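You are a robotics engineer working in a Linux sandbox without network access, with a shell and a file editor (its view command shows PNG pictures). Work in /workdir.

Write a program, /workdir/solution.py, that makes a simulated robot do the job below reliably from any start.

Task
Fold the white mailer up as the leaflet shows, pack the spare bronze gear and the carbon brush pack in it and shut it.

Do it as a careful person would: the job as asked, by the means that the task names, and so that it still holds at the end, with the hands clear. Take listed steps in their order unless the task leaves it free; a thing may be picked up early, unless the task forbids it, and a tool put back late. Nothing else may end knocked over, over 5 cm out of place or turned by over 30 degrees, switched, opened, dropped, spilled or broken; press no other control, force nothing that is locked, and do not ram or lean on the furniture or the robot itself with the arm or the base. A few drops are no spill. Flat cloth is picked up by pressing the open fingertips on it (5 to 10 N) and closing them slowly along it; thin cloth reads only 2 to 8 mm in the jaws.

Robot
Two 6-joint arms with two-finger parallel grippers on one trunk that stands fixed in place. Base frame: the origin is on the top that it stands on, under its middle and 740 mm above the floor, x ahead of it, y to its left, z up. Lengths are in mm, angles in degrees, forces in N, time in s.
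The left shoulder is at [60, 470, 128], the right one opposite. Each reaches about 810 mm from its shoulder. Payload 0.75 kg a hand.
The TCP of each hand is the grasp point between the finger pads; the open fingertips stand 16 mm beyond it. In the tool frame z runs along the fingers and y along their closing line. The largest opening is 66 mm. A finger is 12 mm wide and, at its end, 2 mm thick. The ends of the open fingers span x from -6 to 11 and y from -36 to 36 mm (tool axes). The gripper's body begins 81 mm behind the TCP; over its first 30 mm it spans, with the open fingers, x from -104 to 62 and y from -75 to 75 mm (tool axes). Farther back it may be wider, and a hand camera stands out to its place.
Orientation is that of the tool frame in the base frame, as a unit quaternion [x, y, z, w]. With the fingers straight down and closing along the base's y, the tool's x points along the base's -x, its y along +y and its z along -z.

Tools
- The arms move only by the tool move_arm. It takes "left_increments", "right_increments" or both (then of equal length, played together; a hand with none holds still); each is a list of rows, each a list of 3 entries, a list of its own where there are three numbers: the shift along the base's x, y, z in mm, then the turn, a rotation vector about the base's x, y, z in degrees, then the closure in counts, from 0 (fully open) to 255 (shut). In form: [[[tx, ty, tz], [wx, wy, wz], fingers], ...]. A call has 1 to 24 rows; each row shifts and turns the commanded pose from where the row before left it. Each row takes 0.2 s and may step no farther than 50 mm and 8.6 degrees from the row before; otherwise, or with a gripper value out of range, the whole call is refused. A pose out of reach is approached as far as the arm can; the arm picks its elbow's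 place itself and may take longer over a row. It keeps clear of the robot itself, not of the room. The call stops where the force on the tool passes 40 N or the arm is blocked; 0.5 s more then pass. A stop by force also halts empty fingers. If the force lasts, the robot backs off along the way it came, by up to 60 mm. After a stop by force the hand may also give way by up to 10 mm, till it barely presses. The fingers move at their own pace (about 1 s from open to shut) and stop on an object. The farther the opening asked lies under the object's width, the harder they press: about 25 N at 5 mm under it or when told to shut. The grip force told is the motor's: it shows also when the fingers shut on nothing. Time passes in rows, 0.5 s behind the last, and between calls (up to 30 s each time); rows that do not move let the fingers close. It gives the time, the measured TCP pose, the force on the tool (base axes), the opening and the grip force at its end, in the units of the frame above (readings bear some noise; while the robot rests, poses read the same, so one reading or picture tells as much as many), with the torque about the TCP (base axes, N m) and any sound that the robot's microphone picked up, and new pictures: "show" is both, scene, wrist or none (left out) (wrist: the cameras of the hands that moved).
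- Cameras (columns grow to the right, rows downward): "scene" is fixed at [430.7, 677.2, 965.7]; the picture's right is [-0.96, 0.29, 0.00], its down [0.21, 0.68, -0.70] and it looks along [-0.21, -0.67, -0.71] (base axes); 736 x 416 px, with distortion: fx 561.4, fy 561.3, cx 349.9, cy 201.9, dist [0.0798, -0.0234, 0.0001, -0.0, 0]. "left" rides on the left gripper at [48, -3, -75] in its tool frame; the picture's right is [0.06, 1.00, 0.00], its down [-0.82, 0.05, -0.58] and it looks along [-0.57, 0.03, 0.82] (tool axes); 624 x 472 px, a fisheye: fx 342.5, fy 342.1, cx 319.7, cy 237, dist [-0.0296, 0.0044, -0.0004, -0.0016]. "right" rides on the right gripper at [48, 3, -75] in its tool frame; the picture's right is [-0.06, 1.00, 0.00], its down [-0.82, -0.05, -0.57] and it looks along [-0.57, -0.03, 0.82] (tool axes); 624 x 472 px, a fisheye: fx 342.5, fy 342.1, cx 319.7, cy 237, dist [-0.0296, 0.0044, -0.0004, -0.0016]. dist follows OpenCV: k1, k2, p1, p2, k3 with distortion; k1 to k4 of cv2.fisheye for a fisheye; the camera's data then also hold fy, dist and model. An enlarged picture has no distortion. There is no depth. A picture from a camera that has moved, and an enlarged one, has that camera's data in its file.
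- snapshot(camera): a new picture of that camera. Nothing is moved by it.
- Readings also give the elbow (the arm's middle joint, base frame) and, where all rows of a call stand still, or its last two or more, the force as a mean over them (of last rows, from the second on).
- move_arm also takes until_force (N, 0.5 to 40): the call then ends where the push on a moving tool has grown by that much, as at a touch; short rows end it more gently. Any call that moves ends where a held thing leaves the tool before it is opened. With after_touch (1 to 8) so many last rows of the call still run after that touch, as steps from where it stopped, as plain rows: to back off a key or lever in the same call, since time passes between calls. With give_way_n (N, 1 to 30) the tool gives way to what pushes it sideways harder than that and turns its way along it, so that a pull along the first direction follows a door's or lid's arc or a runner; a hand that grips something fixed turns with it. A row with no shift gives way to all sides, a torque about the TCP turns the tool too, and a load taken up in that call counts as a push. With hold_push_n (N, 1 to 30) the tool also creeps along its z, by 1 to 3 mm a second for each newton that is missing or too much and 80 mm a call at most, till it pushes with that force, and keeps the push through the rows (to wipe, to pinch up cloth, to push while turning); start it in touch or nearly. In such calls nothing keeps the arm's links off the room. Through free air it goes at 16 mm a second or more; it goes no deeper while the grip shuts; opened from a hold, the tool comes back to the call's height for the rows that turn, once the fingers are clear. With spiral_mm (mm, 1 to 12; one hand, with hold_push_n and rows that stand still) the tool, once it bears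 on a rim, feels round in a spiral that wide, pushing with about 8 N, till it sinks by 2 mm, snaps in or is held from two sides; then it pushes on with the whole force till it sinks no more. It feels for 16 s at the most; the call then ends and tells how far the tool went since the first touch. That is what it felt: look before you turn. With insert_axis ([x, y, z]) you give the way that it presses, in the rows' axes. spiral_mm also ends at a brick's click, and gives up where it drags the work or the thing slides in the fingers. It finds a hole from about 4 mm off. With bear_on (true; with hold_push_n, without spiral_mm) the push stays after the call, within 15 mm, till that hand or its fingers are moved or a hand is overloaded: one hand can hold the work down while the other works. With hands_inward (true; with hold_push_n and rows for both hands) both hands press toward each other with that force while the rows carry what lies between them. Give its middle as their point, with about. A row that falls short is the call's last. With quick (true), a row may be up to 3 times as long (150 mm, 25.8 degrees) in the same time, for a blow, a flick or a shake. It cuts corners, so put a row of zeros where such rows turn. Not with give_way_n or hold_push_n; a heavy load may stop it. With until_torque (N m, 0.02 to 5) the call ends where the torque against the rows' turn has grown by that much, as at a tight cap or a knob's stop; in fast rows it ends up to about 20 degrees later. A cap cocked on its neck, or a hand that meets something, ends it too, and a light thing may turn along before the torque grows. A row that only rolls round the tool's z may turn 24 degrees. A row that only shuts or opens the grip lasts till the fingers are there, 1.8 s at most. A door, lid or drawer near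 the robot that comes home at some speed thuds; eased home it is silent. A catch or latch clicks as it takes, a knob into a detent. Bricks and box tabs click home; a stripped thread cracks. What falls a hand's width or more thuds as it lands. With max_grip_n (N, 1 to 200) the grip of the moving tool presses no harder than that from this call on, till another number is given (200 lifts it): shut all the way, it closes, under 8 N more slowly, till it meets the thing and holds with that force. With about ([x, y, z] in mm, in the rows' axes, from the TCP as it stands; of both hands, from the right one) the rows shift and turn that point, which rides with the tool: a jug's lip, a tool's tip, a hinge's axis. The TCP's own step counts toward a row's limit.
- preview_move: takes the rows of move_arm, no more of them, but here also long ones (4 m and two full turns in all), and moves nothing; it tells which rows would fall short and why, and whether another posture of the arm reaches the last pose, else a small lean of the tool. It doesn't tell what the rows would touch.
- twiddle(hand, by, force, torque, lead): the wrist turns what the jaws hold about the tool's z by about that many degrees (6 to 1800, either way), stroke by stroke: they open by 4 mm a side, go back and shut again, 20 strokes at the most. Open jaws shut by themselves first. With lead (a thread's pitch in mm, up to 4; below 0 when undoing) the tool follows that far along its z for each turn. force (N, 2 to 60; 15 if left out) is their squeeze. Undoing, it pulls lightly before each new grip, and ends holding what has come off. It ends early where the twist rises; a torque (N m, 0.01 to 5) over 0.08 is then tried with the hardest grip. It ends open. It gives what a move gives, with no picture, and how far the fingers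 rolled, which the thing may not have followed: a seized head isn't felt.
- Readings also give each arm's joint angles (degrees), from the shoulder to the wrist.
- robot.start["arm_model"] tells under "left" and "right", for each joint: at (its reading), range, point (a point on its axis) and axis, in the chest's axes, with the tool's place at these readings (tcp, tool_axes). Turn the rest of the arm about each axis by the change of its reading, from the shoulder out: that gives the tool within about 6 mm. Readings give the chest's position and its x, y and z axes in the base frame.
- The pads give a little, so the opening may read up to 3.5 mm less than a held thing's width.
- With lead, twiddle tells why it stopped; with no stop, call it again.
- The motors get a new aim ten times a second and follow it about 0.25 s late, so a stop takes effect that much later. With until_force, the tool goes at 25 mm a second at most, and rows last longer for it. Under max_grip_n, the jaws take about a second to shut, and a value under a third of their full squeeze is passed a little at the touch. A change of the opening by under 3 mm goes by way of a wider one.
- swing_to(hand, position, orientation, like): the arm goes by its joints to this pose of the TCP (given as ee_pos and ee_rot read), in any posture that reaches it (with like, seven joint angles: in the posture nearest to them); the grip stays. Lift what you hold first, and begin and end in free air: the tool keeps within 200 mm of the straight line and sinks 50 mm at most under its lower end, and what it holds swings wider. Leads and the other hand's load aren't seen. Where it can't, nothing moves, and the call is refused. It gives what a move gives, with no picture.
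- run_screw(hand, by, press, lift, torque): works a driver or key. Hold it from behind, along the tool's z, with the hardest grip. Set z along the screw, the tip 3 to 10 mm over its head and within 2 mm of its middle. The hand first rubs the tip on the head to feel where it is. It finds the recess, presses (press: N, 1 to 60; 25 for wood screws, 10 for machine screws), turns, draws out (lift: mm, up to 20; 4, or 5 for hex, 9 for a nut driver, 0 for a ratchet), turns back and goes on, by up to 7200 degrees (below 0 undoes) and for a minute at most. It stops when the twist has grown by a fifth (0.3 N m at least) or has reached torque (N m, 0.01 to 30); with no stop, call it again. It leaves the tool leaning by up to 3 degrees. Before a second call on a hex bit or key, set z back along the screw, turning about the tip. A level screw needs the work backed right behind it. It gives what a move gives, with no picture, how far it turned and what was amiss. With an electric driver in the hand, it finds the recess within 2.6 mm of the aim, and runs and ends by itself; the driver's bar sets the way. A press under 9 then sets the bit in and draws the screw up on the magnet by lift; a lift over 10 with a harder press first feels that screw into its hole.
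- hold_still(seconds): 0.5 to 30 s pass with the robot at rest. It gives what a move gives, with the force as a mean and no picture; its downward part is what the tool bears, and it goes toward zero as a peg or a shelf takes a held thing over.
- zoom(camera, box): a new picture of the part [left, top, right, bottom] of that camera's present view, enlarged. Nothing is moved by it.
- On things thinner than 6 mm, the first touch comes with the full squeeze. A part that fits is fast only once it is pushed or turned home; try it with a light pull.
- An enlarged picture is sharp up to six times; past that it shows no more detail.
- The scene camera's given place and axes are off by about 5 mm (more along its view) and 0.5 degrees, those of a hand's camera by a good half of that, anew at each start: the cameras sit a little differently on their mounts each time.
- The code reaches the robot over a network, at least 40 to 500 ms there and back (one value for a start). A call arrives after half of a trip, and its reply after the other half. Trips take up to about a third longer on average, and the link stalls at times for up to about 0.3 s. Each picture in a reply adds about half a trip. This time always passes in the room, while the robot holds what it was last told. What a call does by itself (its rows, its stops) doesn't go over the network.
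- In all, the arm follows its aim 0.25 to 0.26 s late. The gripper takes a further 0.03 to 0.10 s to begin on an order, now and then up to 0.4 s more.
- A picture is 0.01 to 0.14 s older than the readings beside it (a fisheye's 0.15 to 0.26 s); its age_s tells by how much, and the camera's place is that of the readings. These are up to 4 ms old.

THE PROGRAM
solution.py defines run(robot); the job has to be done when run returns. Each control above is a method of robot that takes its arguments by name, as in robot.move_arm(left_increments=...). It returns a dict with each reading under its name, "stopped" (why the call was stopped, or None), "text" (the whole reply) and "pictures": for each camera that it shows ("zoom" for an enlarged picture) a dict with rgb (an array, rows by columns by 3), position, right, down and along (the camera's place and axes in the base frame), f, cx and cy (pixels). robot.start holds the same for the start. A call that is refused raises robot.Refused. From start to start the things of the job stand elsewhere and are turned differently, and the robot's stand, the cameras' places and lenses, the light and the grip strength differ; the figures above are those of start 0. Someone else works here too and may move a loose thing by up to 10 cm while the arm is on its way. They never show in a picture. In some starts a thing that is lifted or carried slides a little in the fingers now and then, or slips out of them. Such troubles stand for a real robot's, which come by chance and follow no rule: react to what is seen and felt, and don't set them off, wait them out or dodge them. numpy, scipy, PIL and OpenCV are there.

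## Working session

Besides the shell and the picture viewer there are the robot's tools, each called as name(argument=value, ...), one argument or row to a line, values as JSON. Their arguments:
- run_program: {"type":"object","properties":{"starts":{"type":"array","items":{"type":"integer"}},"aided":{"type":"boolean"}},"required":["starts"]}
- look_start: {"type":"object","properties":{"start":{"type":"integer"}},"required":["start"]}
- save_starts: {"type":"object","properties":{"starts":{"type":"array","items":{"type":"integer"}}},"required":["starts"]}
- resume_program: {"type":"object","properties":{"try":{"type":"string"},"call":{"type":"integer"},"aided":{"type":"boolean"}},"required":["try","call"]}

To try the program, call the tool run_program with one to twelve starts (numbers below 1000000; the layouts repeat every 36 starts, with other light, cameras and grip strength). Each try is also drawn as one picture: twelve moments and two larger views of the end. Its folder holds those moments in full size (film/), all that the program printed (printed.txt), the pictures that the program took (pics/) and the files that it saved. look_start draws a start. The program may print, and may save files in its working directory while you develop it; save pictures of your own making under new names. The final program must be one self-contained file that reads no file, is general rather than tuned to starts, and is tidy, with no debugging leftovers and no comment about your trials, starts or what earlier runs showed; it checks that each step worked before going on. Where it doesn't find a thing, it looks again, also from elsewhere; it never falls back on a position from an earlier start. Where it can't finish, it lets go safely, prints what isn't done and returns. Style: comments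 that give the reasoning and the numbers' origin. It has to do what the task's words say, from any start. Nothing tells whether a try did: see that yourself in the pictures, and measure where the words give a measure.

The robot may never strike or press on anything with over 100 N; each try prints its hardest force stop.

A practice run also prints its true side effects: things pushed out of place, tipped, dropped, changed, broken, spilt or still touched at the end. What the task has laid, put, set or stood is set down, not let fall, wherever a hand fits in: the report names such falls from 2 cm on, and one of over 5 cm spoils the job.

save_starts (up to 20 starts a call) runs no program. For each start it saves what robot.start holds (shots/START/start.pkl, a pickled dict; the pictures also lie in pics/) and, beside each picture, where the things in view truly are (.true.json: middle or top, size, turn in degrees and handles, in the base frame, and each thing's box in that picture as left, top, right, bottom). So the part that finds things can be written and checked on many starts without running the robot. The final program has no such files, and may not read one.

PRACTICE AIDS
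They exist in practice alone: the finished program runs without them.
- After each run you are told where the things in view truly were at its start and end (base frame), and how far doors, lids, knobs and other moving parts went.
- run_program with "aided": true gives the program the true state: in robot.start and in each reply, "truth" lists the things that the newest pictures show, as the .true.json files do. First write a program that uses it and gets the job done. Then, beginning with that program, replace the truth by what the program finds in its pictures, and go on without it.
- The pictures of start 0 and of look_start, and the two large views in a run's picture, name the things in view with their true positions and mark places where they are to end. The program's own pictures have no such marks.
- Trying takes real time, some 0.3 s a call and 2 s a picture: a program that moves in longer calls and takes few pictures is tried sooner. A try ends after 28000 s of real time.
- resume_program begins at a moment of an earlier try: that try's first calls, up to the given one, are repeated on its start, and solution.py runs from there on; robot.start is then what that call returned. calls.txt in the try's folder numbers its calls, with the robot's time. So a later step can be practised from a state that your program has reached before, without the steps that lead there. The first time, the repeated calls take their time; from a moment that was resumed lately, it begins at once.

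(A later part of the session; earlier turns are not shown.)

run_program(
  starts=[73,74,75,78,79,83,86,87],
  aided=true,
)

```text
start 73: the program ran to its end; ended at 622 s after 290 calls; force stops 0; side effects: none; picture: runs/075_start73/film.png
truly, at the start (base frame, mm): white mailer middle [179.0, 40.0, 2.0], turned 121.0 degrees; spare bronze gear middle [158.0, -294.0, 8.0], turned -13.0 degrees; white mailer inside top [176.0, 38.0, 3.0], turned 121.0 degrees; carbon brush pack middle [75.0, -135.0, 12.0], turned 38.0 degrees; white mailer left front ear middle [297.0, -7.0, 2.0], turned to -0.0 degrees (shut 90.0, open 0.0); white mailer front wall middle [246.0, 81.0, 2.0], turned to -0.0 degrees (shut 90.0, open 0.0); white mailer left outer wall middle [237.0, -56.0, 2.0], turned to 0.0 degrees (shut 90.0, open 0.0); white mailer left wall top middle [254.0, -84.0, 2.0], turned to 0.0 degrees (shut 90.0, open 0.0); white mailer left inner wall middle [270.0, -111.0, 2.0], turned to 0.0 degrees (shut 90.0, open 0.0); white mailer right front ear middle [192.0, 167.0, 2.0], turned to -0.0 degrees (shut 90.0, open 0.0); white mailer left back ear middle [166.0, -86.0, 2.0], turned to 0.0 degrees (shut 90.0, open 0.0); white mailer back wall middle [112.0, 0.0, 2.0], turned to -0.0 degrees (shut 90.0, open 0.0); white mailer right outer wall middle [121.0, 137.0, 2.0], turned to -0.0 degrees (shut 90.0, open 0.0); white mailer right wall top middle [104.0, 164.0, 2.0], turned to -0.0 degrees (shut 90.0, open 0.0); white mailer left lid wing middle [95.0, -119.0, 2.0], turned to -0.0 degrees (shut 90.0, open 0.0); white mailer right back ear middle [61.0, 88.0, 2.0], turned to 0.0 degrees (shut 90.0, open 0.0)
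truly, at the end (base frame, mm): white mailer middle [227.0, 1.0, 2.0], turned 89.0 degrees; spare bronze gear middle [158.0, -294.0, 8.0], turned -13.0 degrees; white mailer inside top [223.0, 1.0, 3.0], turned 89.0 degrees; carbon brush pack middle [255.0, -332.0, 9.0], turned 30.0 degrees; white mailer left lid wing middle [171.0, -90.0, 107.0], turned to 11.0 degrees (shut 90.0, open 0.0); white mailer right lid wing middle [172.0, 96.0, 107.0], turned to 0.2 degrees (shut 90.0, open 0.0); white mailer left wall top middle [225.0, -79.0, 59.0], turned to 95.2 degrees (shut 90.0, open 0.0); white mailer right wall top middle [229.0, 82.0, 60.0], turned to 83.8 degrees (shut 90.0, open 0.0); white mailer left outer wall middle [225.0, -82.0, 31.0], turned to 89.5 degrees (shut 90.0, open 0.0); white mailer right outer wall middle [229.0, 85.0, 31.0], turned to 89.5 degrees (shut 90.0, open 0.0); white mailer left front ear middle [255.0, -80.0, 31.0], turned to 89.4 degrees (shut 90.0, open 0.0); white mailer right front ear middle [259.0, 81.0, 31.0], turned to 89.4 degrees (shut 90.0, open 0.0); white mailer left inner wall middle [225.0, -75.0, 31.0], turned to 84.1 degrees (shut 90.0, open 0.0); white mailer right inner wall middle [229.0, 78.0, 32.0], turned to 95.4 degrees (shut 90.0, open 0.0); white mailer left back ear middle [195.0, -78.0, 31.0], turned to 89.4 degrees (shut 90.0, open 0.0); white mailer right back ear middle [199.0, 82.0, 31.0], turned to 89.4 degrees (shut 90.0, open 0.0)
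truly, parts that move: white mailer left front ear turns from 90 (shut) to 0 (open) degrees: -0 at the start, -23 to 172 on the way, 89.4 at the end; white mailer front wall turns from 90 (shut) to 0 (open) degrees: -0 at the start, -0 to 146.1 on the way, 85.2 at the end; white mailer left outer wall turns from 90 (shut) to 0 (open) degrees: 0 at the start, -0.1 to 91.4 on the way, 89.5 at the end; white mailer left wall top turns from 90 (shut) to 0 (open) degrees: 0 at the start, -0.2 to 110.6 on the way, 95.2 at the end; white mailer left inner wall turns from 90 (shut) to 0 (open) degrees: 0 at the start, -31.4 to 100.8 on the way, 84.1 at the end; white mailer right front ear turns from 90 (shut) to 0 (open) degrees: -0 at the start, -23 to 172 on the way, 89.4 at the end; white mailer left back ear turns from 90 (shut) to 0 (open) degrees: 0 at the start, -15.8 to 167.4 on the way, 89.4 at the end; white mailer back wall turns from 90 (shut) to 0 (open) degrees: -0 at the start, -0 to 145.5 on the way, 85.2 at the end
the left side wall: the mailer is not to be seen
Stopped: the left side wall has not worked. Not done: roll the side walls over; pack the gear and the brush pack; shut the lid

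start 74: the program ran to its end; ended at 705 s after 338 calls; force stops 1, the hardest at 40 N; side effects: none; picture: runs/075_start74/film.png
truly, at the start (base frame, mm): white mailer middle [201.0, 163.0, 2.0], turned 60.0 degrees; white mailer inside top [197.0, 165.0, 3.0], turned 60.0 degrees; carbon brush pack middle [169.0, -112.0, 9.0], turned 91.0 degrees; white mailer left front ear middle [217.0, 37.0, 2.0], turned to -0.0 degrees (shut 90.0, open 0.0); white mailer right inner wall middle [289.0, 315.0, 2.0], turned to -0.0 degrees (shut 90.0, open 0.0); white mailer front wall middle [268.0, 124.0, 2.0], turned to 0.0 degrees (shut 90.0, open 0.0); white mailer right wall top middle [273.0, 288.0, 2.0], turned to -0.0 degrees (shut 90.0, open 0.0); white mailer right outer wall middle [257.0, 260.0, 2.0], turned to -0.0 degrees (shut 90.0, open 0.0); white mailer right front ear middle [318.0, 212.0, 2.0], turned to -0.0 degrees (shut 90.0, open 0.0); white mailer left outer wall middle [145.0, 65.0, 2.0], turned to -0.0 degrees (shut 90.0, open 0.0); white mailer left wall top middle [129.0, 37.0, 2.0], turned to -0.0 degrees (shut 90.0, open 0.0); white mailer left inner wall middle [113.0, 10.0, 2.0], turned to -0.0 degrees (shut 90.0, open 0.0); white mailer right back ear middle [185.0, 288.0, 2.0], turned to 0.0 degrees (shut 90.0, open 0.0); white mailer right lid wing middle [113.0, 320.0, 2.0], turned to 0.0 degrees (shut 90.0, open 0.0); white mailer left back ear middle [84.0, 113.0, 2.0], turned to 0.0 degrees (shut 90.0, open 0.0); white mailer back wall middle [133.0, 202.0, 2.0], turned to -0.0 degrees (shut 90.0, open 0.0)
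truly, at the end (base frame, mm): white mailer middle [226.0, -6.0, 2.0], turned 91.0 degrees; spare bronze gear middle [259.0, -332.0, 8.0], turned 9.0 degrees; white mailer inside top [222.0, -6.0, 3.0], turned 91.0 degrees; carbon brush pack middle [173.0, -317.0, 9.0], turned 52.0 degrees; white mailer left lid wing middle [174.0, -99.0, 107.0], turned to 10.5 degrees (shut 90.0, open 0.0); white mailer right inner wall middle [223.0, 132.0, 42.0], turned to 39.8 degrees (shut 90.0, open 0.0); white mailer right lid wing middle [166.0, 86.0, 107.0], turned to 0.2 degrees (shut 90.0, open 0.0); white mailer left wall top middle [227.0, -86.0, 59.0], turned to 95.2 degrees (shut 90.0, open 0.0); white mailer right wall top middle [223.0, 137.0, 11.0], turned to 56.3 degrees (shut 90.0, open 0.0); white mailer left outer wall middle [228.0, -89.0, 31.0], turned to 89.5 degrees (shut 90.0, open 0.0); white mailer left front ear middle [258.0, -85.0, 31.0], turned to 89.4 degrees (shut 90.0, open 0.0); white mailer right front ear middle [254.0, 75.0, 31.0], turned to 88.8 degrees (shut 90.0, open 0.0); white mailer left inner wall middle [227.0, -82.0, 31.0], turned to 84.1 degrees (shut 90.0, open 0.0); white mailer left back ear middle [197.0, -86.0, 31.0], turned to 89.4 degrees (shut 90.0, open 0.0); white mailer right outer wall middle [224.0, 107.0, 5.0], turned to 6.6 degrees (shut 90.0, open 0.0); white mailer right back ear middle [194.0, 76.0, 31.0], turned to 83.1 degrees (shut 90.0, open 0.0)
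truly, parts that move: white mailer left front ear turns from 90 (shut) to 0 (open) degrees: -0 at the start, -21.5 to 172 on the way, 89.4 at the end; white mailer right inner wall turns from 90 (shut) to 0 (open) degrees: -0 at the start, -11.8 to 93.7 on the way, 39.8 at the end; white mailer front wall turns from 90 (shut) to 0 (open) degrees: 0 at the start, 0 to 145.4 on the way, 85.1 at the end; white mailer right wall top turns from 90 (shut) to 0 (open) degrees: -0 at the start, -0.5 to 103 on the way, 56.3 at the end; white mailer right outer wall turns from 90 (shut) to 0 (open) degrees: -0 at the start, -1.6 to 26.4 on the way, 6.6 at the end; white mailer right front ear turns from 90 (shut) to 0 (open) degrees: -0 at the start, -22.4 to 172 on the way, 88.8 at the end; white mailer left outer wall turns from 90 (shut) to 0 (open) degrees: -0 at the start, -0.1 to 90.6 on the way, 89.5 at the end; white mailer left wall top turns from 90 (shut) to 0 (open) degrees: -0 at the start, -0.3 to 116.2 on the way, 95.2 at the end
the right side wall: a side wall's tab has not clicked into its slot
the left side wall: stopped in row 7 (left hand): the force on the tool passed its limit at 40 N (the readings are from after the stop); the commanded pose is now the measured one
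the left side wall: a side wall's tab has not clicked into its slot
Stopped: the left side wall has not worked. Not done: roll the side walls over; pack the gear and the brush pack; shut the lid

start 75: the program ran to its end; ended at 569 s after 271 calls; force stops 2, the hardest at 40 N; side effects: none; picture: runs/075_start75/film.png
truly, at the start (base frame, mm): white mailer middle [193.0, 19.0, 2.0], turned 54.0 degrees; spare bronze gear middle [327.0, -222.0, 8.0], turned 83.0 degrees; white mailer inside top [190.0, 21.0, 3.0], turned 54.0 degrees; carbon brush pack middle [214.0, -303.0, 9.0], turned -50.0 degrees; white mailer front wall middle [257.0, -26.0, 2.0], turned to 0.0 degrees (shut 90.0, open 0.0); white mailer right front ear middle [315.0, 57.0, 2.0], turned to -0.0 degrees (shut 90.0, open 0.0); white mailer right outer wall middle [259.0, 110.0, 2.0], turned to -0.0 degrees (shut 90.0, open 0.0); white mailer left front ear middle [197.0, -108.0, 2.0], turned to -0.0 degrees (shut 90.0, open 0.0); white mailer right wall top middle [278.0, 137.0, 2.0], turned to -0.0 degrees (shut 90.0, open 0.0); white mailer left outer wall middle [128.0, -73.0, 2.0], turned to -0.0 degrees (shut 90.0, open 0.0); white mailer back wall middle [130.0, 64.0, 2.0], turned to -0.0 degrees (shut 90.0, open 0.0); white mailer right inner wall middle [296.0, 162.0, 2.0], turned to -0.0 degrees (shut 90.0, open 0.0); white mailer right back ear middle [190.0, 146.0, 2.0], turned to 0.0 degrees (shut 90.0, open 0.0); white mailer left wall top middle [109.0, -99.0, 2.0], turned to -0.0 degrees (shut 90.0, open 0.0); white mailer left back ear middle [72.0, -19.0, 2.0], turned to 0.0 degrees (shut 90.0, open 0.0); white mailer left inner wall middle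 [91.0, -125.0, 2.0], turned to -0.0 degrees (shut 90.0, open 0.0)
truly, at the end (base frame, mm): white mailer middle [225.0, 28.0, 2.0], turned 93.0 degrees; spare bronze gear middle [251.0, -424.0, 8.0], turned 43.0 degrees; white mailer inside top [221.0, 27.0, 3.0], turned 93.0 degrees; carbon brush pack middle [214.0, -303.0, 9.0], turned -50.0 degrees; white mailer left inner wall middle [230.0, -70.0, 71.0], turned to 32.0 degrees (shut 90.0, open 0.0); white mailer left wall top middle [231.0, -92.0, 49.0], turned to 57.1 degrees (shut 90.0, open 0.0); white mailer right lid wing middle [125.0, 116.0, 96.0], turned to 0.2 degrees (shut 90.0, open 0.0); white mailer left lid wing middle [139.0, -70.0, 98.0], turned to 12.0 degrees (shut 90.0, open 0.0); white mailer right inner wall middle [216.0, 204.0, 3.0], turned to 0.1 degrees (shut 90.0, open 0.0); white mailer right front ear middle [256.0, 112.0, 33.0], turned to 83.4 degrees (shut 90.0, open 0.0); white mailer right wall top middle [218.0, 172.0, 2.0], turned to 0.7 degrees (shut 90.0, open 0.0); white mailer left outer wall middle [230.0, -74.0, 24.0], turned to 50.0 degrees (shut 90.0, open 0.0); white mailer right back ear middle [177.0, 113.0, 35.0], turned to 67.0 degrees (shut 90.0, open 0.0); white mailer left front ear middle [264.0, -51.0, 33.0], turned to 87.5 degrees (shut 90.0, open 0.0); white mailer right outer wall middle [219.0, 140.0, 2.0], turned to 0.8 degrees (shut 90.0, open 0.0); white mailer left back ear middle [187.0, -56.0, 36.0], turned to 84.9 degrees (shut 90.0, open 0.0)
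truly, parts that move: white mailer front wall turns from 90 (shut) to 0 (open) degrees: 0 at the start, 0 to 144.3 on the way, 76 at the end; white mailer right front ear turns from 90 (shut) to 0 (open) degrees: -0 at the start, -19.3 to 172 on the way, 83.4 at the end; white mailer right outer wall turns from 90 (shut) to 0 (open) degrees: -0 at the start, -0.2 to 2.9 on the way, 0.8 at the end; white mailer left front ear turns from 90 (shut) to 0 (open) degrees: -0 at the start, -19.3 to 171.1 on the way, 87.5 at the end; white mailer right wall top turns from 90 (shut) to 0 (open) degrees: -0 at the start, -0.5 to 0.8 on the way, 0.7 at the end; white mailer left outer wall turns from 90 (shut) to 0 (open) degrees: -0 at the start, -0.1 to 89.3 on the way, 50 at the end; white mailer back wall turns from 90 (shut) to 0 (open) degrees: -0 at the start, -0 to 145.5 on the way, 63.9 at the end; white mailer right inner wall turns from 90 (shut) to 0 (open) degrees: -0 at the start, -0 to 0.5 on the way, 0.1 at the end
making room: stopped in row 2 (right hand): the held thing left the tool; the commanded pose is now the measured one
the right side wall: stopped in row 2 (right hand): the force on the tool passed its limit at 40 N (the readings are from after the stop); the commanded pose is now the measured one
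the right side wall: stopped in row 3 (right hand): the force on the tool passed its limit at 40 N (the readings are from after the stop); the commanded pose is now the measured one
Stopped: the right side wall has not worked. Not done: roll the side walls over; pack the gear and the brush pack; shut the lid

start 78: the program ran to its end; ended at 542 s after 255 calls; force stops 2, the hardest at 40 N; side effects: none; picture: runs/075_start78/film.png
truly, at the start (base frame, mm): white mailer middle [184.0, 131.0, 2.0], turned 114.0 degrees; spare bronze gear middle [139.0, -175.0, 8.0], turned -70.0 degrees; white mailer inside top [180.0, 130.0, 3.0], turned 114.0 degrees; white mailer left inner wall middle [256.0, -30.0, 2.0], turned to -0.0 degrees (shut 90.0, open 0.0); white mailer left wall top middle [243.0, -1.0, 2.0], turned to -0.0 degrees (shut 90.0, open 0.0); white mailer left outer wall middle [230.0, 29.0, 2.0], turned to -0.0 degrees (shut 90.0, open 0.0); white mailer left front ear middle [295.0, 70.0, 2.0], turned to -0.0 degrees (shut 90.0, open 0.0); white mailer front wall middle [255.0, 163.0, 2.0], turned to 0.0 degrees (shut 90.0, open 0.0); white mailer left back ear middle [155.0, 8.0, 2.0], turned to 0.0 degrees (shut 90.0, open 0.0); white mailer right front ear middle [213.0, 255.0, 2.0], turned to -0.0 degrees (shut 90.0, open 0.0); white mailer right outer wall middle [138.0, 234.0, 2.0], turned to -0.0 degrees (shut 90.0, open 0.0); white mailer left lid wing middle [81.0, -16.0, 2.0], turned to 0.0 degrees (shut 90.0, open 0.0); white mailer right wall top middle [125.0, 264.0, 2.0], turned to -0.0 degrees (shut 90.0, open 0.0); white mailer right inner wall middle [112.0, 292.0, 2.0], turned to -0.0 degrees (shut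 90.0, open 0.0); white mailer back wall middle [112.0, 100.0, 2.0], turned to -0.0 degrees (shut 90.0, open 0.0); white mailer right back ear middle [73.0, 193.0, 2.0], turned to 0.0 degrees (shut 90.0, open 0.0)
truly, at the end (base frame, mm): white mailer middle [243.0, 15.0, 2.0], turned 90.0 degrees; spare bronze gear middle [245.0, -334.0, 8.0], turned -110.0 degrees; white mailer inside top [239.0, 15.0, 3.0], turned 90.0 degrees; carbon brush pack middle [160.0, -321.0, 9.0], turned 50.0 degrees; white mailer left inner wall middle [244.0, -91.0, 78.0], turned to 2.7 degrees (shut 90.0, open 0.0); white mailer left wall top middle [244.0, -104.0, 49.0], turned to 62.5 degrees (shut 90.0, open 0.0); white mailer left lid wing middle [145.0, -79.0, 95.0], turned to 11.3 degrees (shut 90.0, open 0.0); white mailer right lid wing middle [140.0, 107.0, 93.0], turned to 0.2 degrees (shut 90.0, open 0.0); white mailer right inner wall middle [242.0, 191.0, 2.0], turned to 0.0 degrees (shut 90.0, open 0.0); white mailer left outer wall middle [244.0, -87.0, 24.0], turned to 50.1 degrees (shut 90.0, open 0.0); white mailer right front ear middle [279.0, 97.0, 34.0], turned to 85.0 degrees (shut 90.0, open 0.0); white mailer right wall top middle [242.0, 160.0, 2.0], turned to 0.5 degrees (shut 90.0, open 0.0); white mailer left back ear middle [199.0, -67.0, 36.0], turned to 85.1 degrees (shut 90.0, open 0.0); white mailer right back ear middle [196.0, 104.0, 35.0], turned to 64.0 degrees (shut 90.0, open 0.0); white mailer left front ear middle [280.0, -65.0, 34.0], turned to 88.5 degrees (shut 90.0, open 0.0); white mailer right outer wall middle [242.0, 127.0, 2.0], turned to 0.3 degrees (shut 90.0, open 0.0)
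truly, parts that move: white mailer left inner wall turns from 90 (shut) to 0 (open) degrees: -0 at the start, -40.7 to 24.1 on the way, 2.7 at the end; white mailer left wall top turns from 90 (shut) to 0 (open) degrees: -0 at the start, -0.1 to 122.8 on the way, 62.5 at the end; white mailer left outer wall turns from 90 (shut) to 0 (open) degrees: -0 at the start, -1.1 to 88.9 on the way, 50.1 at the end; white mailer left front ear turns from 90 (shut) to 0 (open) degrees: -0 at the start, -22 to 172 on the way, 88.5 at the end; white mailer front wall turns from 90 (shut) to 0 (open) degrees: 0 at the start, -0.1 to 145.8 on the way, 73.9 at the end; white mailer left back ear turns from 90 (shut) to 0 (open) degrees: 0 at the start, -15.8 to 166.7 on the way, 85.1 at the end; white mailer right front ear turns from 90 (shut) to 0 (open) degrees: -0 at the start, -22 to 172 on the way, 85 at the end; white mailer right outer wall turns from 90 (shut) to 0 (open) degrees: -0 at the start, -0.1 to 5.4 on the way, 0.3 at the end
the right side wall: stopped in row 2 (right hand): the force on the tool passed its limit at 40 N (the readings are from after the stop); the commanded pose is now the measured one
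the right side wall: stopped in row 2 (right hand): the force on the tool passed its limit at 40 N (the readings are from after the stop); the commanded pose is now the measured one
Stopped: the right side wall has not worked. Not done: roll the side walls over; pack the gear and the brush pack; shut the lid

start 79: the program ran to its end; ended at 564 s after 270 calls; force stops 0; side effects: none; picture: runs/075_start79/film.png
truly, at the start (base frame, mm): white mailer middle [178.0, 26.0, 2.0], turned 103.0 degrees; spare bronze gear middle [100.0, -226.0, 8.0], turned 54.0 degrees; white mailer inside top [174.0, 25.0, 3.0], turned 103.0 degrees; carbon brush pack middle [-4.0, -201.0, 9.0], turned -104.0 degrees; white mailer left inner wall middle [218.0, -146.0, 2.0], turned to -0.0 degrees (shut 90.0, open 0.0); white mailer right front ear middle [230.0, 142.0, 2.0], turned to -0.0 degrees (shut 90.0, open 0.0); white mailer left wall top middle [211.0, -115.0, 2.0], turned to -0.0 degrees (shut 90.0, open 0.0); white mailer right inner wall middle [138.0, 198.0, 2.0], turned to -0.0 degrees (shut 90.0, open 0.0); white mailer right wall top middle [145.0, 167.0, 2.0], turned to -0.0 degrees (shut 90.0, open 0.0); white mailer left outer wall middle [204.0, -84.0, 2.0], turned to -0.0 degrees (shut 90.0, open 0.0)
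truly, at the end (base frame, mm): white mailer middle [225.0, 6.0, 2.0], turned 90.0 degrees; spare bronze gear middle [251.0, -331.0, 8.0], turned -6.0 degrees; white mailer inside top [221.0, 7.0, 3.0], turned 90.0 degrees; carbon brush pack middle [170.0, -313.0, 9.0], turned -40.0 degrees; white mailer left lid wing middle [174.0, -86.0, 107.0], turned to 10.8 degrees (shut 90.0, open 0.0); white mailer right lid wing middle [171.0, 100.0, 107.0], turned to 0.2 degrees (shut 90.0, open 0.0); white mailer left wall top middle [224.0, -74.0, 60.0], turned to 88.6 degrees (shut 90.0, open 0.0); white mailer right inner wall middle [226.0, 183.0, 3.0], turned to 0.1 degrees (shut 90.0, open 0.0); white mailer left outer wall middle [224.0, -77.0, 31.0], turned to 89.5 degrees (shut 90.0, open 0.0); white mailer left front ear middle [255.0, -74.0, 31.0], turned to 89.3 degrees (shut 90.0, open 0.0); white mailer right front ear middle [257.0, 93.0, 31.0], turned to 71.3 degrees (shut 90.0, open 0.0); white mailer right wall top middle [226.0, 151.0, 2.0], turned to 0.5 degrees (shut 90.0, open 0.0); white mailer left inner wall middle [224.0, -70.0, 32.0], turned to 90.7 degrees (shut 90.0, open 0.0); white mailer left back ear middle [195.0, -74.0, 30.0], turned to 89.4 degrees (shut 90.0, open 0.0); white mailer right back ear middle [194.0, 95.0, 30.0], turned to 65.2 degrees (shut 90.0, open 0.0); white mailer right outer wall middle [225.0, 119.0, 2.0], turned to 0.6 degrees (shut 90.0, open 0.0)
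truly, parts that move: white mailer left inner wall turns from 90 (shut) to 0 (open) degrees: -0 at the start, -33.8 to 98.4 on the way, 90.7 at the end; white mailer right front ear turns from 90 (shut) to 0 (open) degrees: -0 at the start, -22.4 to 172 on the way, 71.3 at the end; white mailer left wall top turns from 90 (shut) to 0 (open) degrees: -0 at the start, -0.2 to 112.9 on the way, 88.6 at the end; white mailer right inner wall turns from 90 (shut) to 0 (open) degrees: -0 at the start, -0 to 1.1 on the way, 0.1 at the end; white mailer right wall top turns from 90 (shut) to 0 (open) degrees: -0 at the start, -0.4 to 0.6 on the way, 0.5 at the end; white mailer left outer wall turns from 90 (shut) to 0 (open) degrees: -0 at the start, -0.1 to 90.4 on the way, 89.5 at the end; white mailer right outer wall turns from 90 (shut) to 0 (open) degrees: -0 at the start, -2.2 to 5.1 on the way, 0.6 at the end; white mailer left back ear turns from 90 (shut) to 0 (open) degrees: 0 at the start, -18.1 to 167.4 on the way, 89.4 at the end
the right side wall: a side wall's tab has not clicked into its slot
the right side wall: a side wall's tab has not clicked into its slot
Stopped: the right side wall has not worked. Not done: roll the side walls over; pack the gear and the brush pack; shut the lid

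start 83: the program ran to its end; ended at 865 s after 399 calls; force stops 1, the hardest at 50 N; side effects: none; picture: runs/075_start83/film.png
truly, at the start (base frame, mm): white mailer middle [214.0, 117.0, 2.0], turned 123.0 degrees; spare bronze gear middle [170.0, -243.0, 8.0], turned -128.0 degrees; white mailer inside top [210.0, 115.0, 3.0], turned 123.0 degrees; carbon brush pack middle [113.0, -161.0, 9.0], turned -25.0 degrees; white mailer left front ear middle [333.0, 74.0, 2.0], turned to -0.0 degrees (shut 90.0, open 0.0); white mailer front wall middle [278.0, 159.0, 2.0], turned to 0.0 degrees (shut 90.0, open 0.0); white mailer left outer wall middle [275.0, 23.0, 2.0], turned to -0.0 degrees (shut 90.0, open 0.0); white mailer left wall top middle [293.0, -4.0, 2.0], turned to -0.0 degrees (shut 90.0, open 0.0); white mailer left inner wall middle [310.0, -31.0, 2.0], turned to -0.0 degrees (shut 90.0, open 0.0); white mailer left back ear middle [205.0, -10.0, 2.0], turned to 0.0 degrees (shut 90.0, open 0.0); white mailer right front ear middle [222.0, 243.0, 2.0], turned to -0.0 degrees (shut 90.0, open 0.0); white mailer back wall middle [148.0, 74.0, 2.0], turned to -0.0 degrees (shut 90.0, open 0.0); white mailer right outer wall middle [152.0, 211.0, 2.0], turned to -0.0 degrees (shut 90.0, open 0.0); white mailer right wall top middle [134.0, 238.0, 2.0], turned to -0.0 degrees (shut 90.0, open 0.0); white mailer right back ear middle [94.0, 160.0, 2.0], turned to 0.0 degrees (shut 90.0, open 0.0); white mailer left lid wing middle [135.0, -45.0, 2.0], turned to 0.0 degrees (shut 90.0, open 0.0)
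truly, at the end (base frame, mm): white mailer middle [231.0, 6.0, 2.0], turned 93.0 degrees; spare bronze gear middle [234.0, 32.0, 11.0], turned 167.0 degrees; white mailer inside top [227.0, 6.0, 3.0], turned 93.0 degrees; carbon brush pack middle [236.0, -22.0, 11.0], turned -175.0 degrees; white mailer right lid wing middle [221.0, 76.0, 90.0], turned to 94.8 degrees (shut 90.0, open 0.0); white mailer left lid wing middle [228.0, -61.0, 91.0], turned to 103.2 degrees (shut 90.0, open 0.0); white mailer right wall top middle [227.0, 86.0, 59.0], turned to 95.0 degrees (shut 90.0, open 0.0); white mailer left wall top middle [235.0, -74.0, 59.0], turned to 95.1 degrees (shut 90.0, open 0.0); white mailer left outer wall middle [236.0, -77.0, 31.0], turned to 89.5 degrees (shut 90.0, open 0.0); white mailer right front ear middle [257.0, 88.0, 31.0], turned to 89.4 degrees (shut 90.0, open 0.0); white mailer right outer wall middle [226.0, 89.0, 31.0], turned to 89.5 degrees (shut 90.0, open 0.0); white mailer left inner wall middle [235.0, -70.0, 31.0], turned to 84.2 degrees (shut 90.0, open 0.0); white mailer right inner wall middle [227.0, 82.0, 31.0], turned to 84.2 degrees (shut 90.0, open 0.0); white mailer left front ear middle [266.0, -72.0, 31.0], turned to 89.4 degrees (shut 90.0, open 0.0); white mailer tuck flap middle [256.0, 7.0, 139.0], turned to 65.2 degrees (shut 90.0, open 0.0); white mailer lid middle [207.0, 5.0, 101.0], turned to 28.4 degrees (shut 90.0, open 0.0)
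truly, parts that move: white mailer left front ear turns from 90 (shut) to 0 (open) degrees: -0 at the start, -18.9 to 172 on the way, 89.4 at the end; white mailer front wall turns from 90 (shut) to 0 (open) degrees: 0 at the start, 0 to 144.5 on the way, 85 at the end; white mailer left outer wall turns from 90 (shut) to 0 (open) degrees: -0 at the start, -0.1 to 90.5 on the way, 89.5 at the end; white mailer left wall top turns from 90 (shut) to 0 (open) degrees: -0 at the start, -0.2 to 128.2 on the way, 95.1 at the end; white mailer left inner wall turns from 90 (shut) to 0 (open) degrees: -0 at the start, -51.3 to 106.6 on the way, 84.2 at the end; white mailer left back ear turns from 90 (shut) to 0 (open) degrees: 0 at the start, -16.5 to 167 on the way, 89.4 at the end; white mailer right front ear turns from 90 (shut) to 0 (open) degrees: -0 at the start, -21.4 to 172 on the way, 89.4 at the end; white mailer back wall turns from 90 (shut) to 0 (open) degrees: -0 at the start, -0 to 145.8 on the way, 91.3 at the end
the left side wall: a side wall's tab has not clicked into its slot
the lid: stopped in row 13 (right hand): the force on the tool passed its limit at 50 N (the readings are from after the stop); the commanded pose is now the measured one
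Stopped: the lid has not worked. Not done: shut the lid

start 86: the program ran to its end; ended at 685 s after 298 calls; force stops 0; side effects: none; picture: runs/075_start86/film.png
truly, at the start (base frame, mm): white mailer middle [162.0, 7.0, 2.0], turned 62.0 degrees; spare bronze gear middle [83.0, -320.0, 8.0], turned -109.0 degrees; white mailer inside top [158.0, 9.0, 3.0], turned 62.0 degrees; carbon brush pack middle [230.0, -427.0, 9.0], turned -132.0 degrees; white mailer front wall middle [231.0, -29.0, 2.0], turned to 0.0 degrees (shut 90.0, open 0.0); white mailer right front ear middle [277.0, 61.0, 2.0], turned to -0.0 degrees (shut 90.0, open 0.0); white mailer right outer wall middle [214.0, 107.0, 2.0], turned to -0.0 degrees (shut 90.0, open 0.0); white mailer left front ear middle [182.0, -118.0, 2.0], turned to -0.0 degrees (shut 90.0, open 0.0); white mailer right wall top middle [229.0, 135.0, 2.0], turned to -0.0 degrees (shut 90.0, open 0.0); white mailer right inner wall middle [244.0, 163.0, 2.0], turned to -0.0 degrees (shut 90.0, open 0.0); white mailer left outer wall middle [109.0, -92.0, 2.0], turned to -0.0 degrees (shut 90.0, open 0.0); white mailer back wall middle [93.0, 44.0, 2.0], turned to -0.0 degrees (shut 90.0, open 0.0); white mailer right back ear middle [141.0, 132.0, 2.0], turned to 0.0 degrees (shut 90.0, open 0.0); white mailer left wall top middle [94.0, -121.0, 2.0], turned to -0.0 degrees (shut 90.0, open 0.0); white mailer left back ear middle [47.0, -47.0, 2.0], turned to 0.0 degrees (shut 90.0, open 0.0); white mailer left inner wall middle [80.0, -149.0, 2.0], turned to -0.0 degrees (shut 90.0, open 0.0)
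truly, at the end (base frame, mm): white mailer middle [222.0, 5.0, 2.0], turned 88.0 degrees; spare bronze gear middle [83.0, -320.0, 8.0], turned -109.0 degrees; white mailer inside top [218.0, 6.0, 3.0], turned 88.0 degrees; carbon brush pack middle [230.0, -427.0, 9.0], turned -132.0 degrees; white mailer right lid wing middle [168.0, 101.0, 107.0], turned to 0.1 degrees (shut 90.0, open 0.0); white mailer left lid wing middle [165.0, -85.0, 107.0], turned to 10.8 degrees (shut 90.0, open 0.0); white mailer right wall top middle [225.0, 86.0, 60.0], turned to 87.5 degrees (shut 90.0, open 0.0); white mailer left wall top middle [219.0, -75.0, 59.0], turned to 95.1 degrees (shut 90.0, open 0.0); white mailer right outer wall middle [225.0, 89.0, 31.0], turned to 89.5 degrees (shut 90.0, open 0.0); white mailer left outer wall middle [219.0, -78.0, 31.0], turned to 89.5 degrees (shut 90.0, open 0.0); white mailer left front ear middle [249.0, -76.0, 31.0], turned to 89.4 degrees (shut 90.0, open 0.0); white mailer right inner wall middle [225.0, 82.0, 32.0], turned to 91.7 degrees (shut 90.0, open 0.0); white mailer left inner wall middle [219.0, -71.0, 31.0], turned to 84.2 degrees (shut 90.0, open 0.0); white mailer right back ear middle [195.0, 87.0, 31.0], turned to 89.4 degrees (shut 90.0, open 0.0); white mailer left back ear middle [189.0, -74.0, 31.0], turned to 89.4 degrees (shut 90.0, open 0.0); white mailer tuck flap middle [159.0, 8.0, 179.0], turned to 0.7 degrees (shut 90.0, open 0.0)
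truly, parts that move: white mailer front wall turns from 90 (shut) to 0 (open) degrees: 0 at the start, 0 to 145.2 on the way, 85.2 at the end; white mailer right front ear turns from 90 (shut) to 0 (open) degrees: -0 at the start, -24.2 to 172 on the way, 89.4 at the end; white mailer right outer wall turns from 90 (shut) to 0 (open) degrees: -0 at the start, -1 to 90.4 on the way, 89.5 at the end; white mailer left front ear turns from 90 (shut) to 0 (open) degrees: -0 at the start, -21.2 to 172 on the way, 89.4 at the end; white mailer right wall top turns from 90 (shut) to 0 (open) degrees: -0 at the start, -0.4 to 114.1 on the way, 87.5 at the end; white mailer right inner wall turns from 90 (shut) to 0 (open) degrees: -0 at the start, -38.5 to 99.6 on the way, 91.7 at the end; white mailer left outer wall turns from 90 (shut) to 0 (open) degrees: -0 at the start, -0.3 to 90.5 on the way, 89.5 at the end; white mailer back wall turns from 90 (shut) to 0 (open) degrees: -0 at the start, -0 to 145 on the way, 85.3 at the end
the left side wall: a side wall's tab has not clicked into its slot
Stopped: the left side wall has not worked. Not done: roll the side walls over; pack the gear and the brush pack; shut the lid

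start 87: the program ran to its end; ended at 879 s after 382 calls; force stops 1, the hardest at 50 N; side effects: none; picture: runs/075_start87/film.png
truly, at the start (base frame, mm): white mailer middle [223.0, 96.0, 2.0], turned 64.0 degrees; spare bronze gear middle [172.0, -201.0, 8.0], turned 98.0 degrees; white mailer inside top [219.0, 97.0, 3.0], turned 64.0 degrees; carbon brush pack middle [18.0, -252.0, 9.0], turned 0.0 degrees; white mailer front wall middle [292.0, 61.0, 2.0], turned to 0.0 degrees (shut 90.0, open 0.0); white mailer right front ear middle [336.0, 153.0, 2.0], turned to -0.0 degrees (shut 90.0, open 0.0); white mailer left front ear middle [247.0, -29.0, 2.0], turned to -0.0 degrees (shut 90.0, open 0.0); white mailer right outer wall middle [272.0, 197.0, 2.0], turned to -0.0 degrees (shut 90.0, open 0.0); white mailer left outer wall middle [173.0, -5.0, 2.0], turned to -0.0 degrees (shut 90.0, open 0.0); white mailer right wall top middle [287.0, 226.0, 2.0], turned to -0.0 degrees (shut 90.0, open 0.0); white mailer left wall top middle [159.0, -34.0, 2.0], turned to -0.0 degrees (shut 90.0, open 0.0); white mailer back wall middle [153.0, 130.0, 2.0], turned to -0.0 degrees (shut 90.0, open 0.0); white mailer right inner wall middle [300.0, 254.0, 2.0], turned to -0.0 degrees (shut 90.0, open 0.0); white mailer left inner wall middle [145.0, -63.0, 2.0], turned to -0.0 degrees (shut 90.0, open 0.0); white mailer right back ear middle [199.0, 220.0, 2.0], turned to 0.0 degrees (shut 90.0, open 0.0); white mailer left back ear middle [109.0, 39.0, 2.0], turned to 0.0 degrees (shut 90.0, open 0.0)
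truly, at the end (base frame, mm): white mailer middle [226.0, 2.0, 1.0], turned 88.0 degrees; spare bronze gear middle [232.0, 27.0, 11.0], turned 26.0 degrees; carbon brush pack middle [230.0, -27.0, 11.0], turned -2.0 degrees; white mailer right lid wing middle [223.0, 72.0, 89.0], turned to 95.9 degrees (shut 90.0, open 0.0); white mailer left lid wing middle [218.0, -65.0, 90.0], turned to 103.2 degrees (shut 90.0, open 0.0); white mailer right wall top middle [228.0, 82.0, 60.0], turned to 88.9 degrees (shut 90.0, open 0.0); white mailer left wall top middle [223.0, -78.0, 59.0], turned to 94.9 degrees (shut 90.0, open 0.0); white mailer right outer wall middle [228.0, 85.0, 31.0], turned to 89.5 degrees (shut 90.0, open 0.0); white mailer right front ear middle [259.0, 81.0, 31.0], turned to 89.7 degrees (shut 90.0, open 0.0); white mailer left outer wall middle [223.0, -82.0, 31.0], turned to 89.5 degrees (shut 90.0, open 0.0); white mailer left front ear middle [254.0, -79.0, 31.0], turned to 89.4 degrees (shut 90.0, open 0.0); white mailer left inner wall middle [224.0, -74.0, 31.0], turned to 84.4 degrees (shut 90.0, open 0.0); white mailer tuck flap middle [252.0, 1.0, 137.0], turned to 67.6 degrees (shut 90.0, open 0.0); white mailer lid middle [203.0, 3.0, 100.0], turned to 29.9 degrees (shut 90.0, open 0.0); white mailer front wall middle [277.0, 0.0, 30.0], turned to 84.7 degrees (shut 90.0, open 0.0); white mailer back wall middle [178.0, 3.0, 31.0], turned to 91.3 degrees (shut 90.0, open 0.0)
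truly, parts that move: white mailer front wall turns from 90 (shut) to 0 (open) degrees: 0 at the start, 0 to 146 on the way, 84.7 at the end; white mailer right front ear turns from 90 (shut) to 0 (open) degrees: -0 at the start, -22.9 to 172 on the way, 89.7 at the end; white mailer left front ear turns from 90 (shut) to 0 (open) degrees: -0 at the start, -22.9 to 172 on the way, 89.4 at the end; white mailer right outer wall turns from 90 (shut) to 0 (open) degrees: -0 at the start, -1.6 to 90.4 on the way, 89.5 at the end; white mailer left outer wall turns from 90 (shut) to 0 (open) degrees: -0 at the start, -0.1 to 90.4 on the way, 89.5 at the end; white mailer right wall top turns from 90 (shut) to 0 (open) degrees: -0 at the start, -0.5 to 122.8 on the way, 88.9 at the end; white mailer left wall top turns from 90 (shut) to 0 (open) degrees: -0 at the start, -0.2 to 118.6 on the way, 94.9 at the end; white mailer back wall turns from 90 (shut) to 0 (open) degrees: -0 at the start, -0 to 146 on the way, 91.3 at the end
the lid: stopped in row 13 (right hand): the force on the tool passed its limit at 50 N (the readings are from after the stop); the commanded pose is now the measured one
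Stopped: the lid has not worked. Not done: shut the lid
```

```bash
cd /workdir; for s in 75 78; do echo == $s; awk '/checkpoint left_ears/{f=1} f' runs/075_start$s/log.txt | grep -v doubt | head -42 | tail -22 | cut -c1-190; done
```

```text
== 75
#221 460s/906 R[-109.9  -24.5   62.6] e[ 3.4  0.5 -3.1] F[-12   4  -1] w1.9 | o-=49 t-=47 be-=85 i-=24
#222 462s/908 R[-108.3  -24.2   60.2] e[ 4.   0.8 -5.1] F[-16   3   4] w1.9 | fe+=77 t-=54 i-=22
#223 462s/911 R[-105.2  -24.    59.6] e[ 6.   1.  -5.6] F[-19   3   8] w1.9 | o-=50 t-=67 i-=11
   r -1.7
#224 464s/913 R[-103.7  -24.    58.3] e[ 7.5  1.  -6.9] F[-13  -1  14] w2.2 | t-=78 i-=2
   r -3.4
#225 464s/915 R[-101.7  -24.    57. ] e[ 9.5  1.  -8.2] F[-8 -3 16] w2.6 | t-=91 i-=-9
   r -5.3
#226 465s/917 R[-101.7  -24.    56. ] e[ 9.6  1.  -9.2] F[-18  -1  16] w2.9 | t-=97 i-=-15
   r -6.2
#227 466s/921 R[-100.   -24.    54.9] e[ 11.3   1.  -10.3] F[-9 -4 20] w2.9 | t-=112 i-=-30
   r -7.8
== checkpoint hr call 227 466s M(222,5) y91 back=64 front=93 be-=85 fe-=89 i-=-30 w-=12 o-=51 t-=112 be+=71 fe+=77
#228 469s/926 R[-115.9  -24.4   60.1] e[ 1.7  0.6 -1. ] F[17 -7 -4] w1.9 | M(222,5,3) y90 t1 fe-=88 o-=41 t-=69 i-=-1
#229 470s/930 R[-100.5  -25.   111.9] e[ 0.1 -0.  -1.5] F[-13   6  -2] w61.4 | o-=42 t-=56 i-=-8
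#230 474s/936 R[-174.7  -25.8   62.2] e[-0.7 -0.8  0.3] F[ 1 -1  4] w61.4 | M(222,5,2) y90 t1
#231 476s/941 R[-97.  -24.8  57.7] e[0.5 0.2 0.4] F[-8  5  2] w48.6 | M(223,5,2) y91 t0 o-=71 be+=70 t-=84 i-=-5
#232 477s/944 R[-65.  -25.1  55.5] e[ 0.1 -0.1 -0.6] F[-9  5  0] w47.4 | fe-=89 o-=87 be-=88 i-=-2
#233 479s/948 R[-63.4 -25.6  55.8] e[ 1.  -0.6 11.6] F[-20   8  17] w41.3 | t-=81 i-=12
   ! stopped in row 2 (right hand): the force on the tool passed its limit at 40 N (the readings are from after the stop); the commanded pose is now the measured one
#234 481s/952 R[-62.  -26.1  58. ] e[0. 0. 0.] F[ 5 -3  2] w43.5 | o-=88 t-=79 i-=14
NOTE the right side wall stopped in row 2 (right hand): the force on the tool passed its limit at 40 N (the readings are from after the stop); the commanded pose is now the measured one
== 78
#206 436s/852 R[-110.6  -26.6   63.3] e[ 2.7 -1.6 -2.4] F[-12   2  -1] w2.0 | M(224,8,2) y87 t0 i-=24 t-=46 o-=50 fe-=89 be-=85
#207 437s/855 R[-108.4  -26.4   61.4] e[ 3.9 -1.4 -3.9] F[-15   3   4] w2.0 | i-=17 t-=59 fe+=76
#208 438s/857 R[-107.   -26.3   59.1] e[ 4.2 -1.3 -6.1] F[-20   3   9] w2.1 | i-=7 t-=74 o-=48
   r -2.6
#209 439s/859 R[-104.3  -26.2   58. ] e[ 7.  -1.2 -7.2] F[-17   1  14] w2.7 | i-=-3 t-=87
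   r -4.6
#210 440s/860 R[-102.7  -26.3   57.1] e[ 8.5 -1.3 -8.1] F[-12  -2  17] w2.9 | i-=-16 t-=99 o-=49
   r -6.0
#211 441s/863 R[-102.4  -26.3   56.9] e[ 8.9 -1.3 -8.3] F[-19   0  18] w2.9 | M(224,9,2) y87 t0 i-=-18 t-=101
   r -6.3
#212 442s/865 R[-101.   -26.3   54.9] e[ 10.3  -1.3 -10.3] F[-5 -6 21] w3.1 | i-=-41 t-=123
   r -8.7
== checkpoint hr call 212 442s M(224,9) y87 back=62 front=93 be-=85 fe-=89 i-=-41 w-=11 o-=50 t-=123 be+=73 fe+=76 flap=-7
#213 444s/870 R[-116.4  -25.7   61.3] e[ 1.2 -0.7  0.2] F[15 -6 -3] w2.0 | M(224,9,3) y87 t1 i-=-5 t-=72 o-=41 o+=1
#214 446s/873 R[-100.5  -24.9  113.2] e[-0.   0.1 -0.3] F[-11   4  -3] w61.7 | M(224,9,2) y87 t1 i-=-12 t-=62 fe-=88
#215 449s/878 R[-174.2  -25.7   59.5] e[-0.2 -0.7 -2.4] F[ 1 -1  5] w61.7 | 
#216 451s/883 R[-97.9 -26.1  59.6] e[-0.5 -1.1  2.3] F[-8  3  1] w48.6 | M(224,9,2) y87 t0 i-=-9 t-=89 o-=68
#217 453s/886 R[-67.1 -26.3  57.7] e[-1.9 -1.3  1.6] F[-11   5   2] w47.7 | i-=-5 t-=87 o-=84 be-=86
#218 454s/890 R[-64.7 -28.   57.1] e[-0.4 -3.  12.9] F[-17   6  15] w41.6 | i-=12 t-=81 o-=87 be-=88 o+=0 be+=72
   ! stopped in row 2 (right hand): the force on the tool passed its limit at 40 N (the readings are from after the stop); the commanded pose is now the measured one
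#219 456s/893 R[-62.9 -28.9  58.6] e[0. 0. 0.] F[ 4 -2  1] w46.9 | M(224,6,2) y87 t0 i-=16 t-=76 o-=89 fe-=89 be-=89 be+=71
NOTE the right side wall stopped in row 2 (right hand): the force on the tool passed its limit at 40 N (the readings are from after the stop); the commanded pose is now the measured one
```

```bash
cd /workdir; for s in 73 74 79 83 86 87; do echo == $s; grep -E "checkpoint [ghop][lr] |checkpoint .*side|heard|NOTE|   r " runs/075_start$s/log.txt | sed -E 's/== checkpoint//; s/ w[+-]=[0-9]+//g; s/M\([0-9,-]+\) y[0-9]+//' | awk '/^   r/{printf "%s",$0; next} {print}' | cut -c1-150 | grep -vE '^ g[lr] '; done
```

```text
== 73
   r -2.2   r -3.2   r -4.6   r -5.4   r -7.1 hr call 201 436s  back=80 front=82 be-=86 fe-=89 i-=-31 o-=53 t-=111 be+=82 fe+=75
 or call 208 451s  back=81 front=83 be-=91 fe-=89 i-=45 o-=89 t-=85 be+=81 fe+=74
 pr call 210 454s  back=81 front=83 be-=90 fe-=89 i-=74 o-=89 t-=85 be+=80 fe+=74
   ! heard: click
 right_side_wall call 220 468s  back=81 front=83 be-=89 fe-=89 i-=100 o-=90 t-=79 be+=78 fe+=74
NOTE the left side wall the mailer is not to be seen
 left_side_wall call 246 527s  back=85 front=85 be-=89 fe-=89 i-=84 o-=90 t-=95 be+=78 fe+=74 t+=17
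   r -2.0   r -3.2   r -4.5   r -5.4   r -7.1 hl call 265 572s  back=85 front=85 be-=89 fe-=89 i-=84 o-=90 t-=95 be+=83 fe+=89 i+=-43 o+=54 t+=121
 ol call 272 586s  back=85 front=85 be-=89 fe-=89 i-=84 o-=90 t-=95 be+=90 fe+=90 i+=33 o+=90 t+=97
 pl call 274 588s  back=85 front=85 be-=89 fe-=89 i-=84 o-=90 t-=95 be+=90 fe+=90 i+=60 o+=90 t+=97
   ! heard: click
 left_side_wall call 284 603s  back=85 front=85 be-=89 fe-=89 i-=84 o-=90 t-=95 be+=89 fe+=89 i+=95 o+=90 t+=84
== 74
   r -2.6   r -4.7   r -5.7   r -6.1   r -7.5 hr call 228 465s  back=84 front=82 be-=86 fe-=89 i-=-30 o-=46 t-=116 be+=85 fe+=74
 or call 235 478s  back=84 front=83 be-=89 fe-=90 i-=42 o-=89 t-=91 be+=84 fe+=73
 pr call 237 481s  back=84 front=83 be-=89 fe-=89 i-=67 o-=89 t-=91 be+=84 fe+=72
   ! heard: click
 right_side_wall call 247 495s  back=83 front=83 be-=89 fe-=89 i-=97 o-=90 t-=83 be+=82 fe+=71
 or call 255 523s  back=86 front=90 be-=89 fe-=89 i-=96 o-=90 t-=83 be+=80 fe+=68 o+=3
 pr call 256 524s  back=86 front=90 be-=89 fe-=89 i-=96 o-=90 t-=83 be+=80 fe+=68 o+=3
NOTE the right side wall a side wall's tab has not clicked into its slot
 right_side_wall call 272 557s  back=85 front=85 be-=89 fe-=89 i-=92 o-=90 t-=88 be+=64 fe+=69
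NOTE the left side wall stopped in row 7 (left hand): the force on the tool passed its limit at 40 N (the readings are from after the stop); the comma
 left_side_wall call 292 604s  back=85 front=85 be-=89 fe-=89 i-=85 o-=90 t-=94 be+=65 fe+=69 i+=48
   r -5.6   r -9.0 hl call 308 643s  back=84 front=85 be-=90 fe-=90 i-=85 o-=90 t-=94 be+=70 fe+=71 i+=7 o+=26 t+=96
 ol call 315 656s  back=85 front=85 be-=89 fe-=89 i-=84 o-=90 t-=95 be+=86 fe+=88 i+=59 o+=5 t+=94
 pl call 316 658s  back=85 front=85 be-=89 fe-=89 i-=84 o-=90 t-=95 be+=90 fe+=90 i+=68 t+=100
NOTE the left side wall a side wall's tab has not clicked into its slot
 left_side_wall call 332 684s  back=85 front=85 be-=89 fe-=89 i-=84 o-=90 t-=95 be+=83 fe+=89 i+=40 o+=7 t+=56
== 79
   r -2.6   r -5.4   r -6.4   r -7.3   r -8.2 hr call 213 440s  back=85 front=82 be-=86 fe-=89 i-=-34 o-=52 t-=113 be+=84 fe+=77
 or call 220 454s  back=85 front=82 be-=90 fe-=93 i-=44 o-=90 t-=88 be+=83 fe+=77
 pr call 222 457s  back=85 front=82 be-=89 fe-=89 i-=69 o-=89 t-=89 be+=82 fe+=76
   ! heard: click
NOTE the right side wall a side wall's tab has not clicked into its slot
 right_side_wall call 239 485s  back=85 front=82 be-=89 fe-=89 i-=94 o-=90 t-=85 be+=79 fe+=73
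 or call 247 514s  back=88 front=89 be-=89 fe-=89 i-=94 o-=90 t-=86 be+=80 fe+=72
 pr call 248 516s  back=88 front=89 be-=89 fe-=89 i-=93 o-=90 t-=86 be+=79 fe+=71
NOTE the right side wall a side wall's tab has not clicked into its slot
 right_side_wall call 264 543s  back=87 front=84 be-=89 fe-=89 i-=91 o-=90 t-=89 be+=65 fe+=71
== 83
   r -2.0   r -3.5   r -4.8   r -5.5   r -8.0 hr call 213 455s  back=83 front=86 be-=86 fe-=89 i-=-51 o-=54 t-=128 be+=82 fe+=72
 or call 220 470s  back=83 front=86 be-=95 fe-=90 i-=40 o-=90 t-=91 be+=81 fe+=71
 pr call 222 473s  back=84 front=86 be-=90 fe-=89 i-=63 o-=89 t-=94 be+=80 fe+=70
   ! heard: click
 right_side_wall call 233 490s  back=83 front=86 be-=89 fe-=89 i-=92 o-=90 t-=87 be+=78 fe+=70
   r -1.3   r -3.5   r -4.3   r -5.5   r -7.3 hl call 260 546s  back=85 front=86 be-=89 fe-=89 i-=84 o-=90 t-=95 be+=85 fe+=89 i+=-33 o+=51 t+=114
 ol call 267 560s  back=85 front=85 be-=89 fe-=89 i-=84 o-=90 t-=95 be+=89 fe+=89 i+=34 o+=90 t+=97
 pl call 268 562s  back=85 front=85 be-=89 fe-=89 i-=84 o-=90 t-=96 be+=90 fe+=90 i+=61 o+=90 t+=97
   ! heard: click
 left_side_wall call 278 577s  back=85 front=85 be-=89 fe-=89 i-=84 o-=90 t-=95 be+=89 fe+=89 i+=98 o+=90 t+=81
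 ol call 286 604s  back=85 front=85 be-=89 fe-=89 i-=84 o-=90 t-=96 be+=89 fe+=89 i+=98 o+=90 t+=81
 pl call 287 606s  back=85 front=85 be-=89 fe-=89 i-=84 o-=90 t-=96 be+=89 fe+=89 i+=98 o+=90 t+=82
NOTE the left side wall a side wall's tab has not clicked into its slot
 left_side_wall call 303 633s  back=85 front=85 be-=89 fe-=89 i-=84 o-=90 t-=95 be+=89 fe+=89 i+=94 o+=90 t+=85
NOTE the lid stopped in row 13 (right hand): the force on the tool passed its limit at 50 N (the readings are from after the stop); the commanded pose
== 86
   r -1.8   r -3.0   r -4.8   r -5.4   r -6.9 hr call 201 467s  back=85 front=87 be-=87 fe-=90 i-=-35 o-=52 t-=115 be+=84 fe+=78
 or call 208 482s  back=86 front=87 be-=90 fe-=90 i-=31 o-=90 t-=98 be+=83 fe+=77
 pr call 210 485s  back=86 front=87 be-=90 fe-=90 i-=58 o-=90 t-=98 be+=81 fe+=78
   ! heard: click
 right_side_wall call 222 506s  back=85 front=87 be-=89 fe-=89 i-=97 o-=90 t-=82 be+=76 fe+=73
   r -1.7   r -4.0   r -4.6   r -5.9   r -7.0 hl call 249 569s  back=85 front=87 be-=89 fe-=89 i-=84 o-=90 t-=96 be+=84 fe+=90 i+=-38 o+=56 t+=114
 ol call 256 585s  back=85 front=85 be-=89 fe-=89 i-=84 o-=90 t-=96 be+=90 fe+=90 i+=33 o+=90 t+=97
 pl call 257 587s  back=85 front=85 be-=89 fe-=89 i-=84 o-=90 t-=96 be+=90 fe+=90 i+=60 o+=90 t+=97
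   ! heard: click
 left_side_wall call 267 602s  back=85 front=85 be-=89 fe-=89 i-=84 o-=90 t-=95 be+=89 fe+=89 i+=97 o+=90 t+=82
 ol call 275 631s  back=85 front=85 be-=89 fe-=89 i-=84 o-=90 t-=95 be+=89 fe+=89 i+=96 o+=90 t+=83
 pl call 276 632s  back=85 front=85 be-=89 fe-=89 i-=84 o-=90 t-=95 be+=89 fe+=89 i+=95 o+=90 t+=84
NOTE the left side wall a side wall's tab has not clicked into its slot
 left_side_wall call 292 663s  back=85 front=85 be-=89 fe-=89 i-=84 o-=90 t-=95 be+=89 fe+=89 i+=92 o+=90 t+=88
== 87
   r -2.3   r -4.5   r -5.8   r -6.9   r -8.1 hr call 220 500s  back=81 front=85 be-=86 fe-=90 i-=-38 o-=51 t-=119 be+=82 fe+=78
 or call 227 516s  back=82 front=85 be-=94 fe-=90 i-=43 o-=90 t-=87 be+=81 fe+=76
 pr call 229 518s  back=82 front=85 be-=90 fe-=90 i-=67 o-=89 t-=89 be+=80 fe+=76
   ! heard: click
 right_side_wall call 240 535s  back=82 front=86 be-=89 fe-=89 i-=95 o-=90 t-=84 be+=79 fe+=78
   r -1.9   r -4.1   r -5.3   r -6.7   r -8.0 hl call 267 598s  back=85 front=85 be-=89 fe-=89 i-=84 o-=90 t-=96 be+=84 fe+=90 i+=-38 o+=48 t+=123
 ol call 274 613s  back=85 front=85 be-=89 fe-=89 i-=84 o-=90 t-=96 be+=89 fe+=89 i+=37 o+=88 t+=96
 pl call 275 616s  back=85 front=85 be-=89 fe-=89 i-=84 o-=90 t-=96 be+=89 fe+=89 i+=61 o+=89 t+=96
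   ! heard: click
 left_side_wall call 286 634s  back=85 front=85 be-=89 fe-=89 i-=84 o-=90 t-=95 be+=89 fe+=89 i+=95 o+=90 t+=84
NOTE the lid stopped in row 13 (right hand): the force on the tool passed its limit at 50 N (the readings are from after the stop); the commanded pose
```

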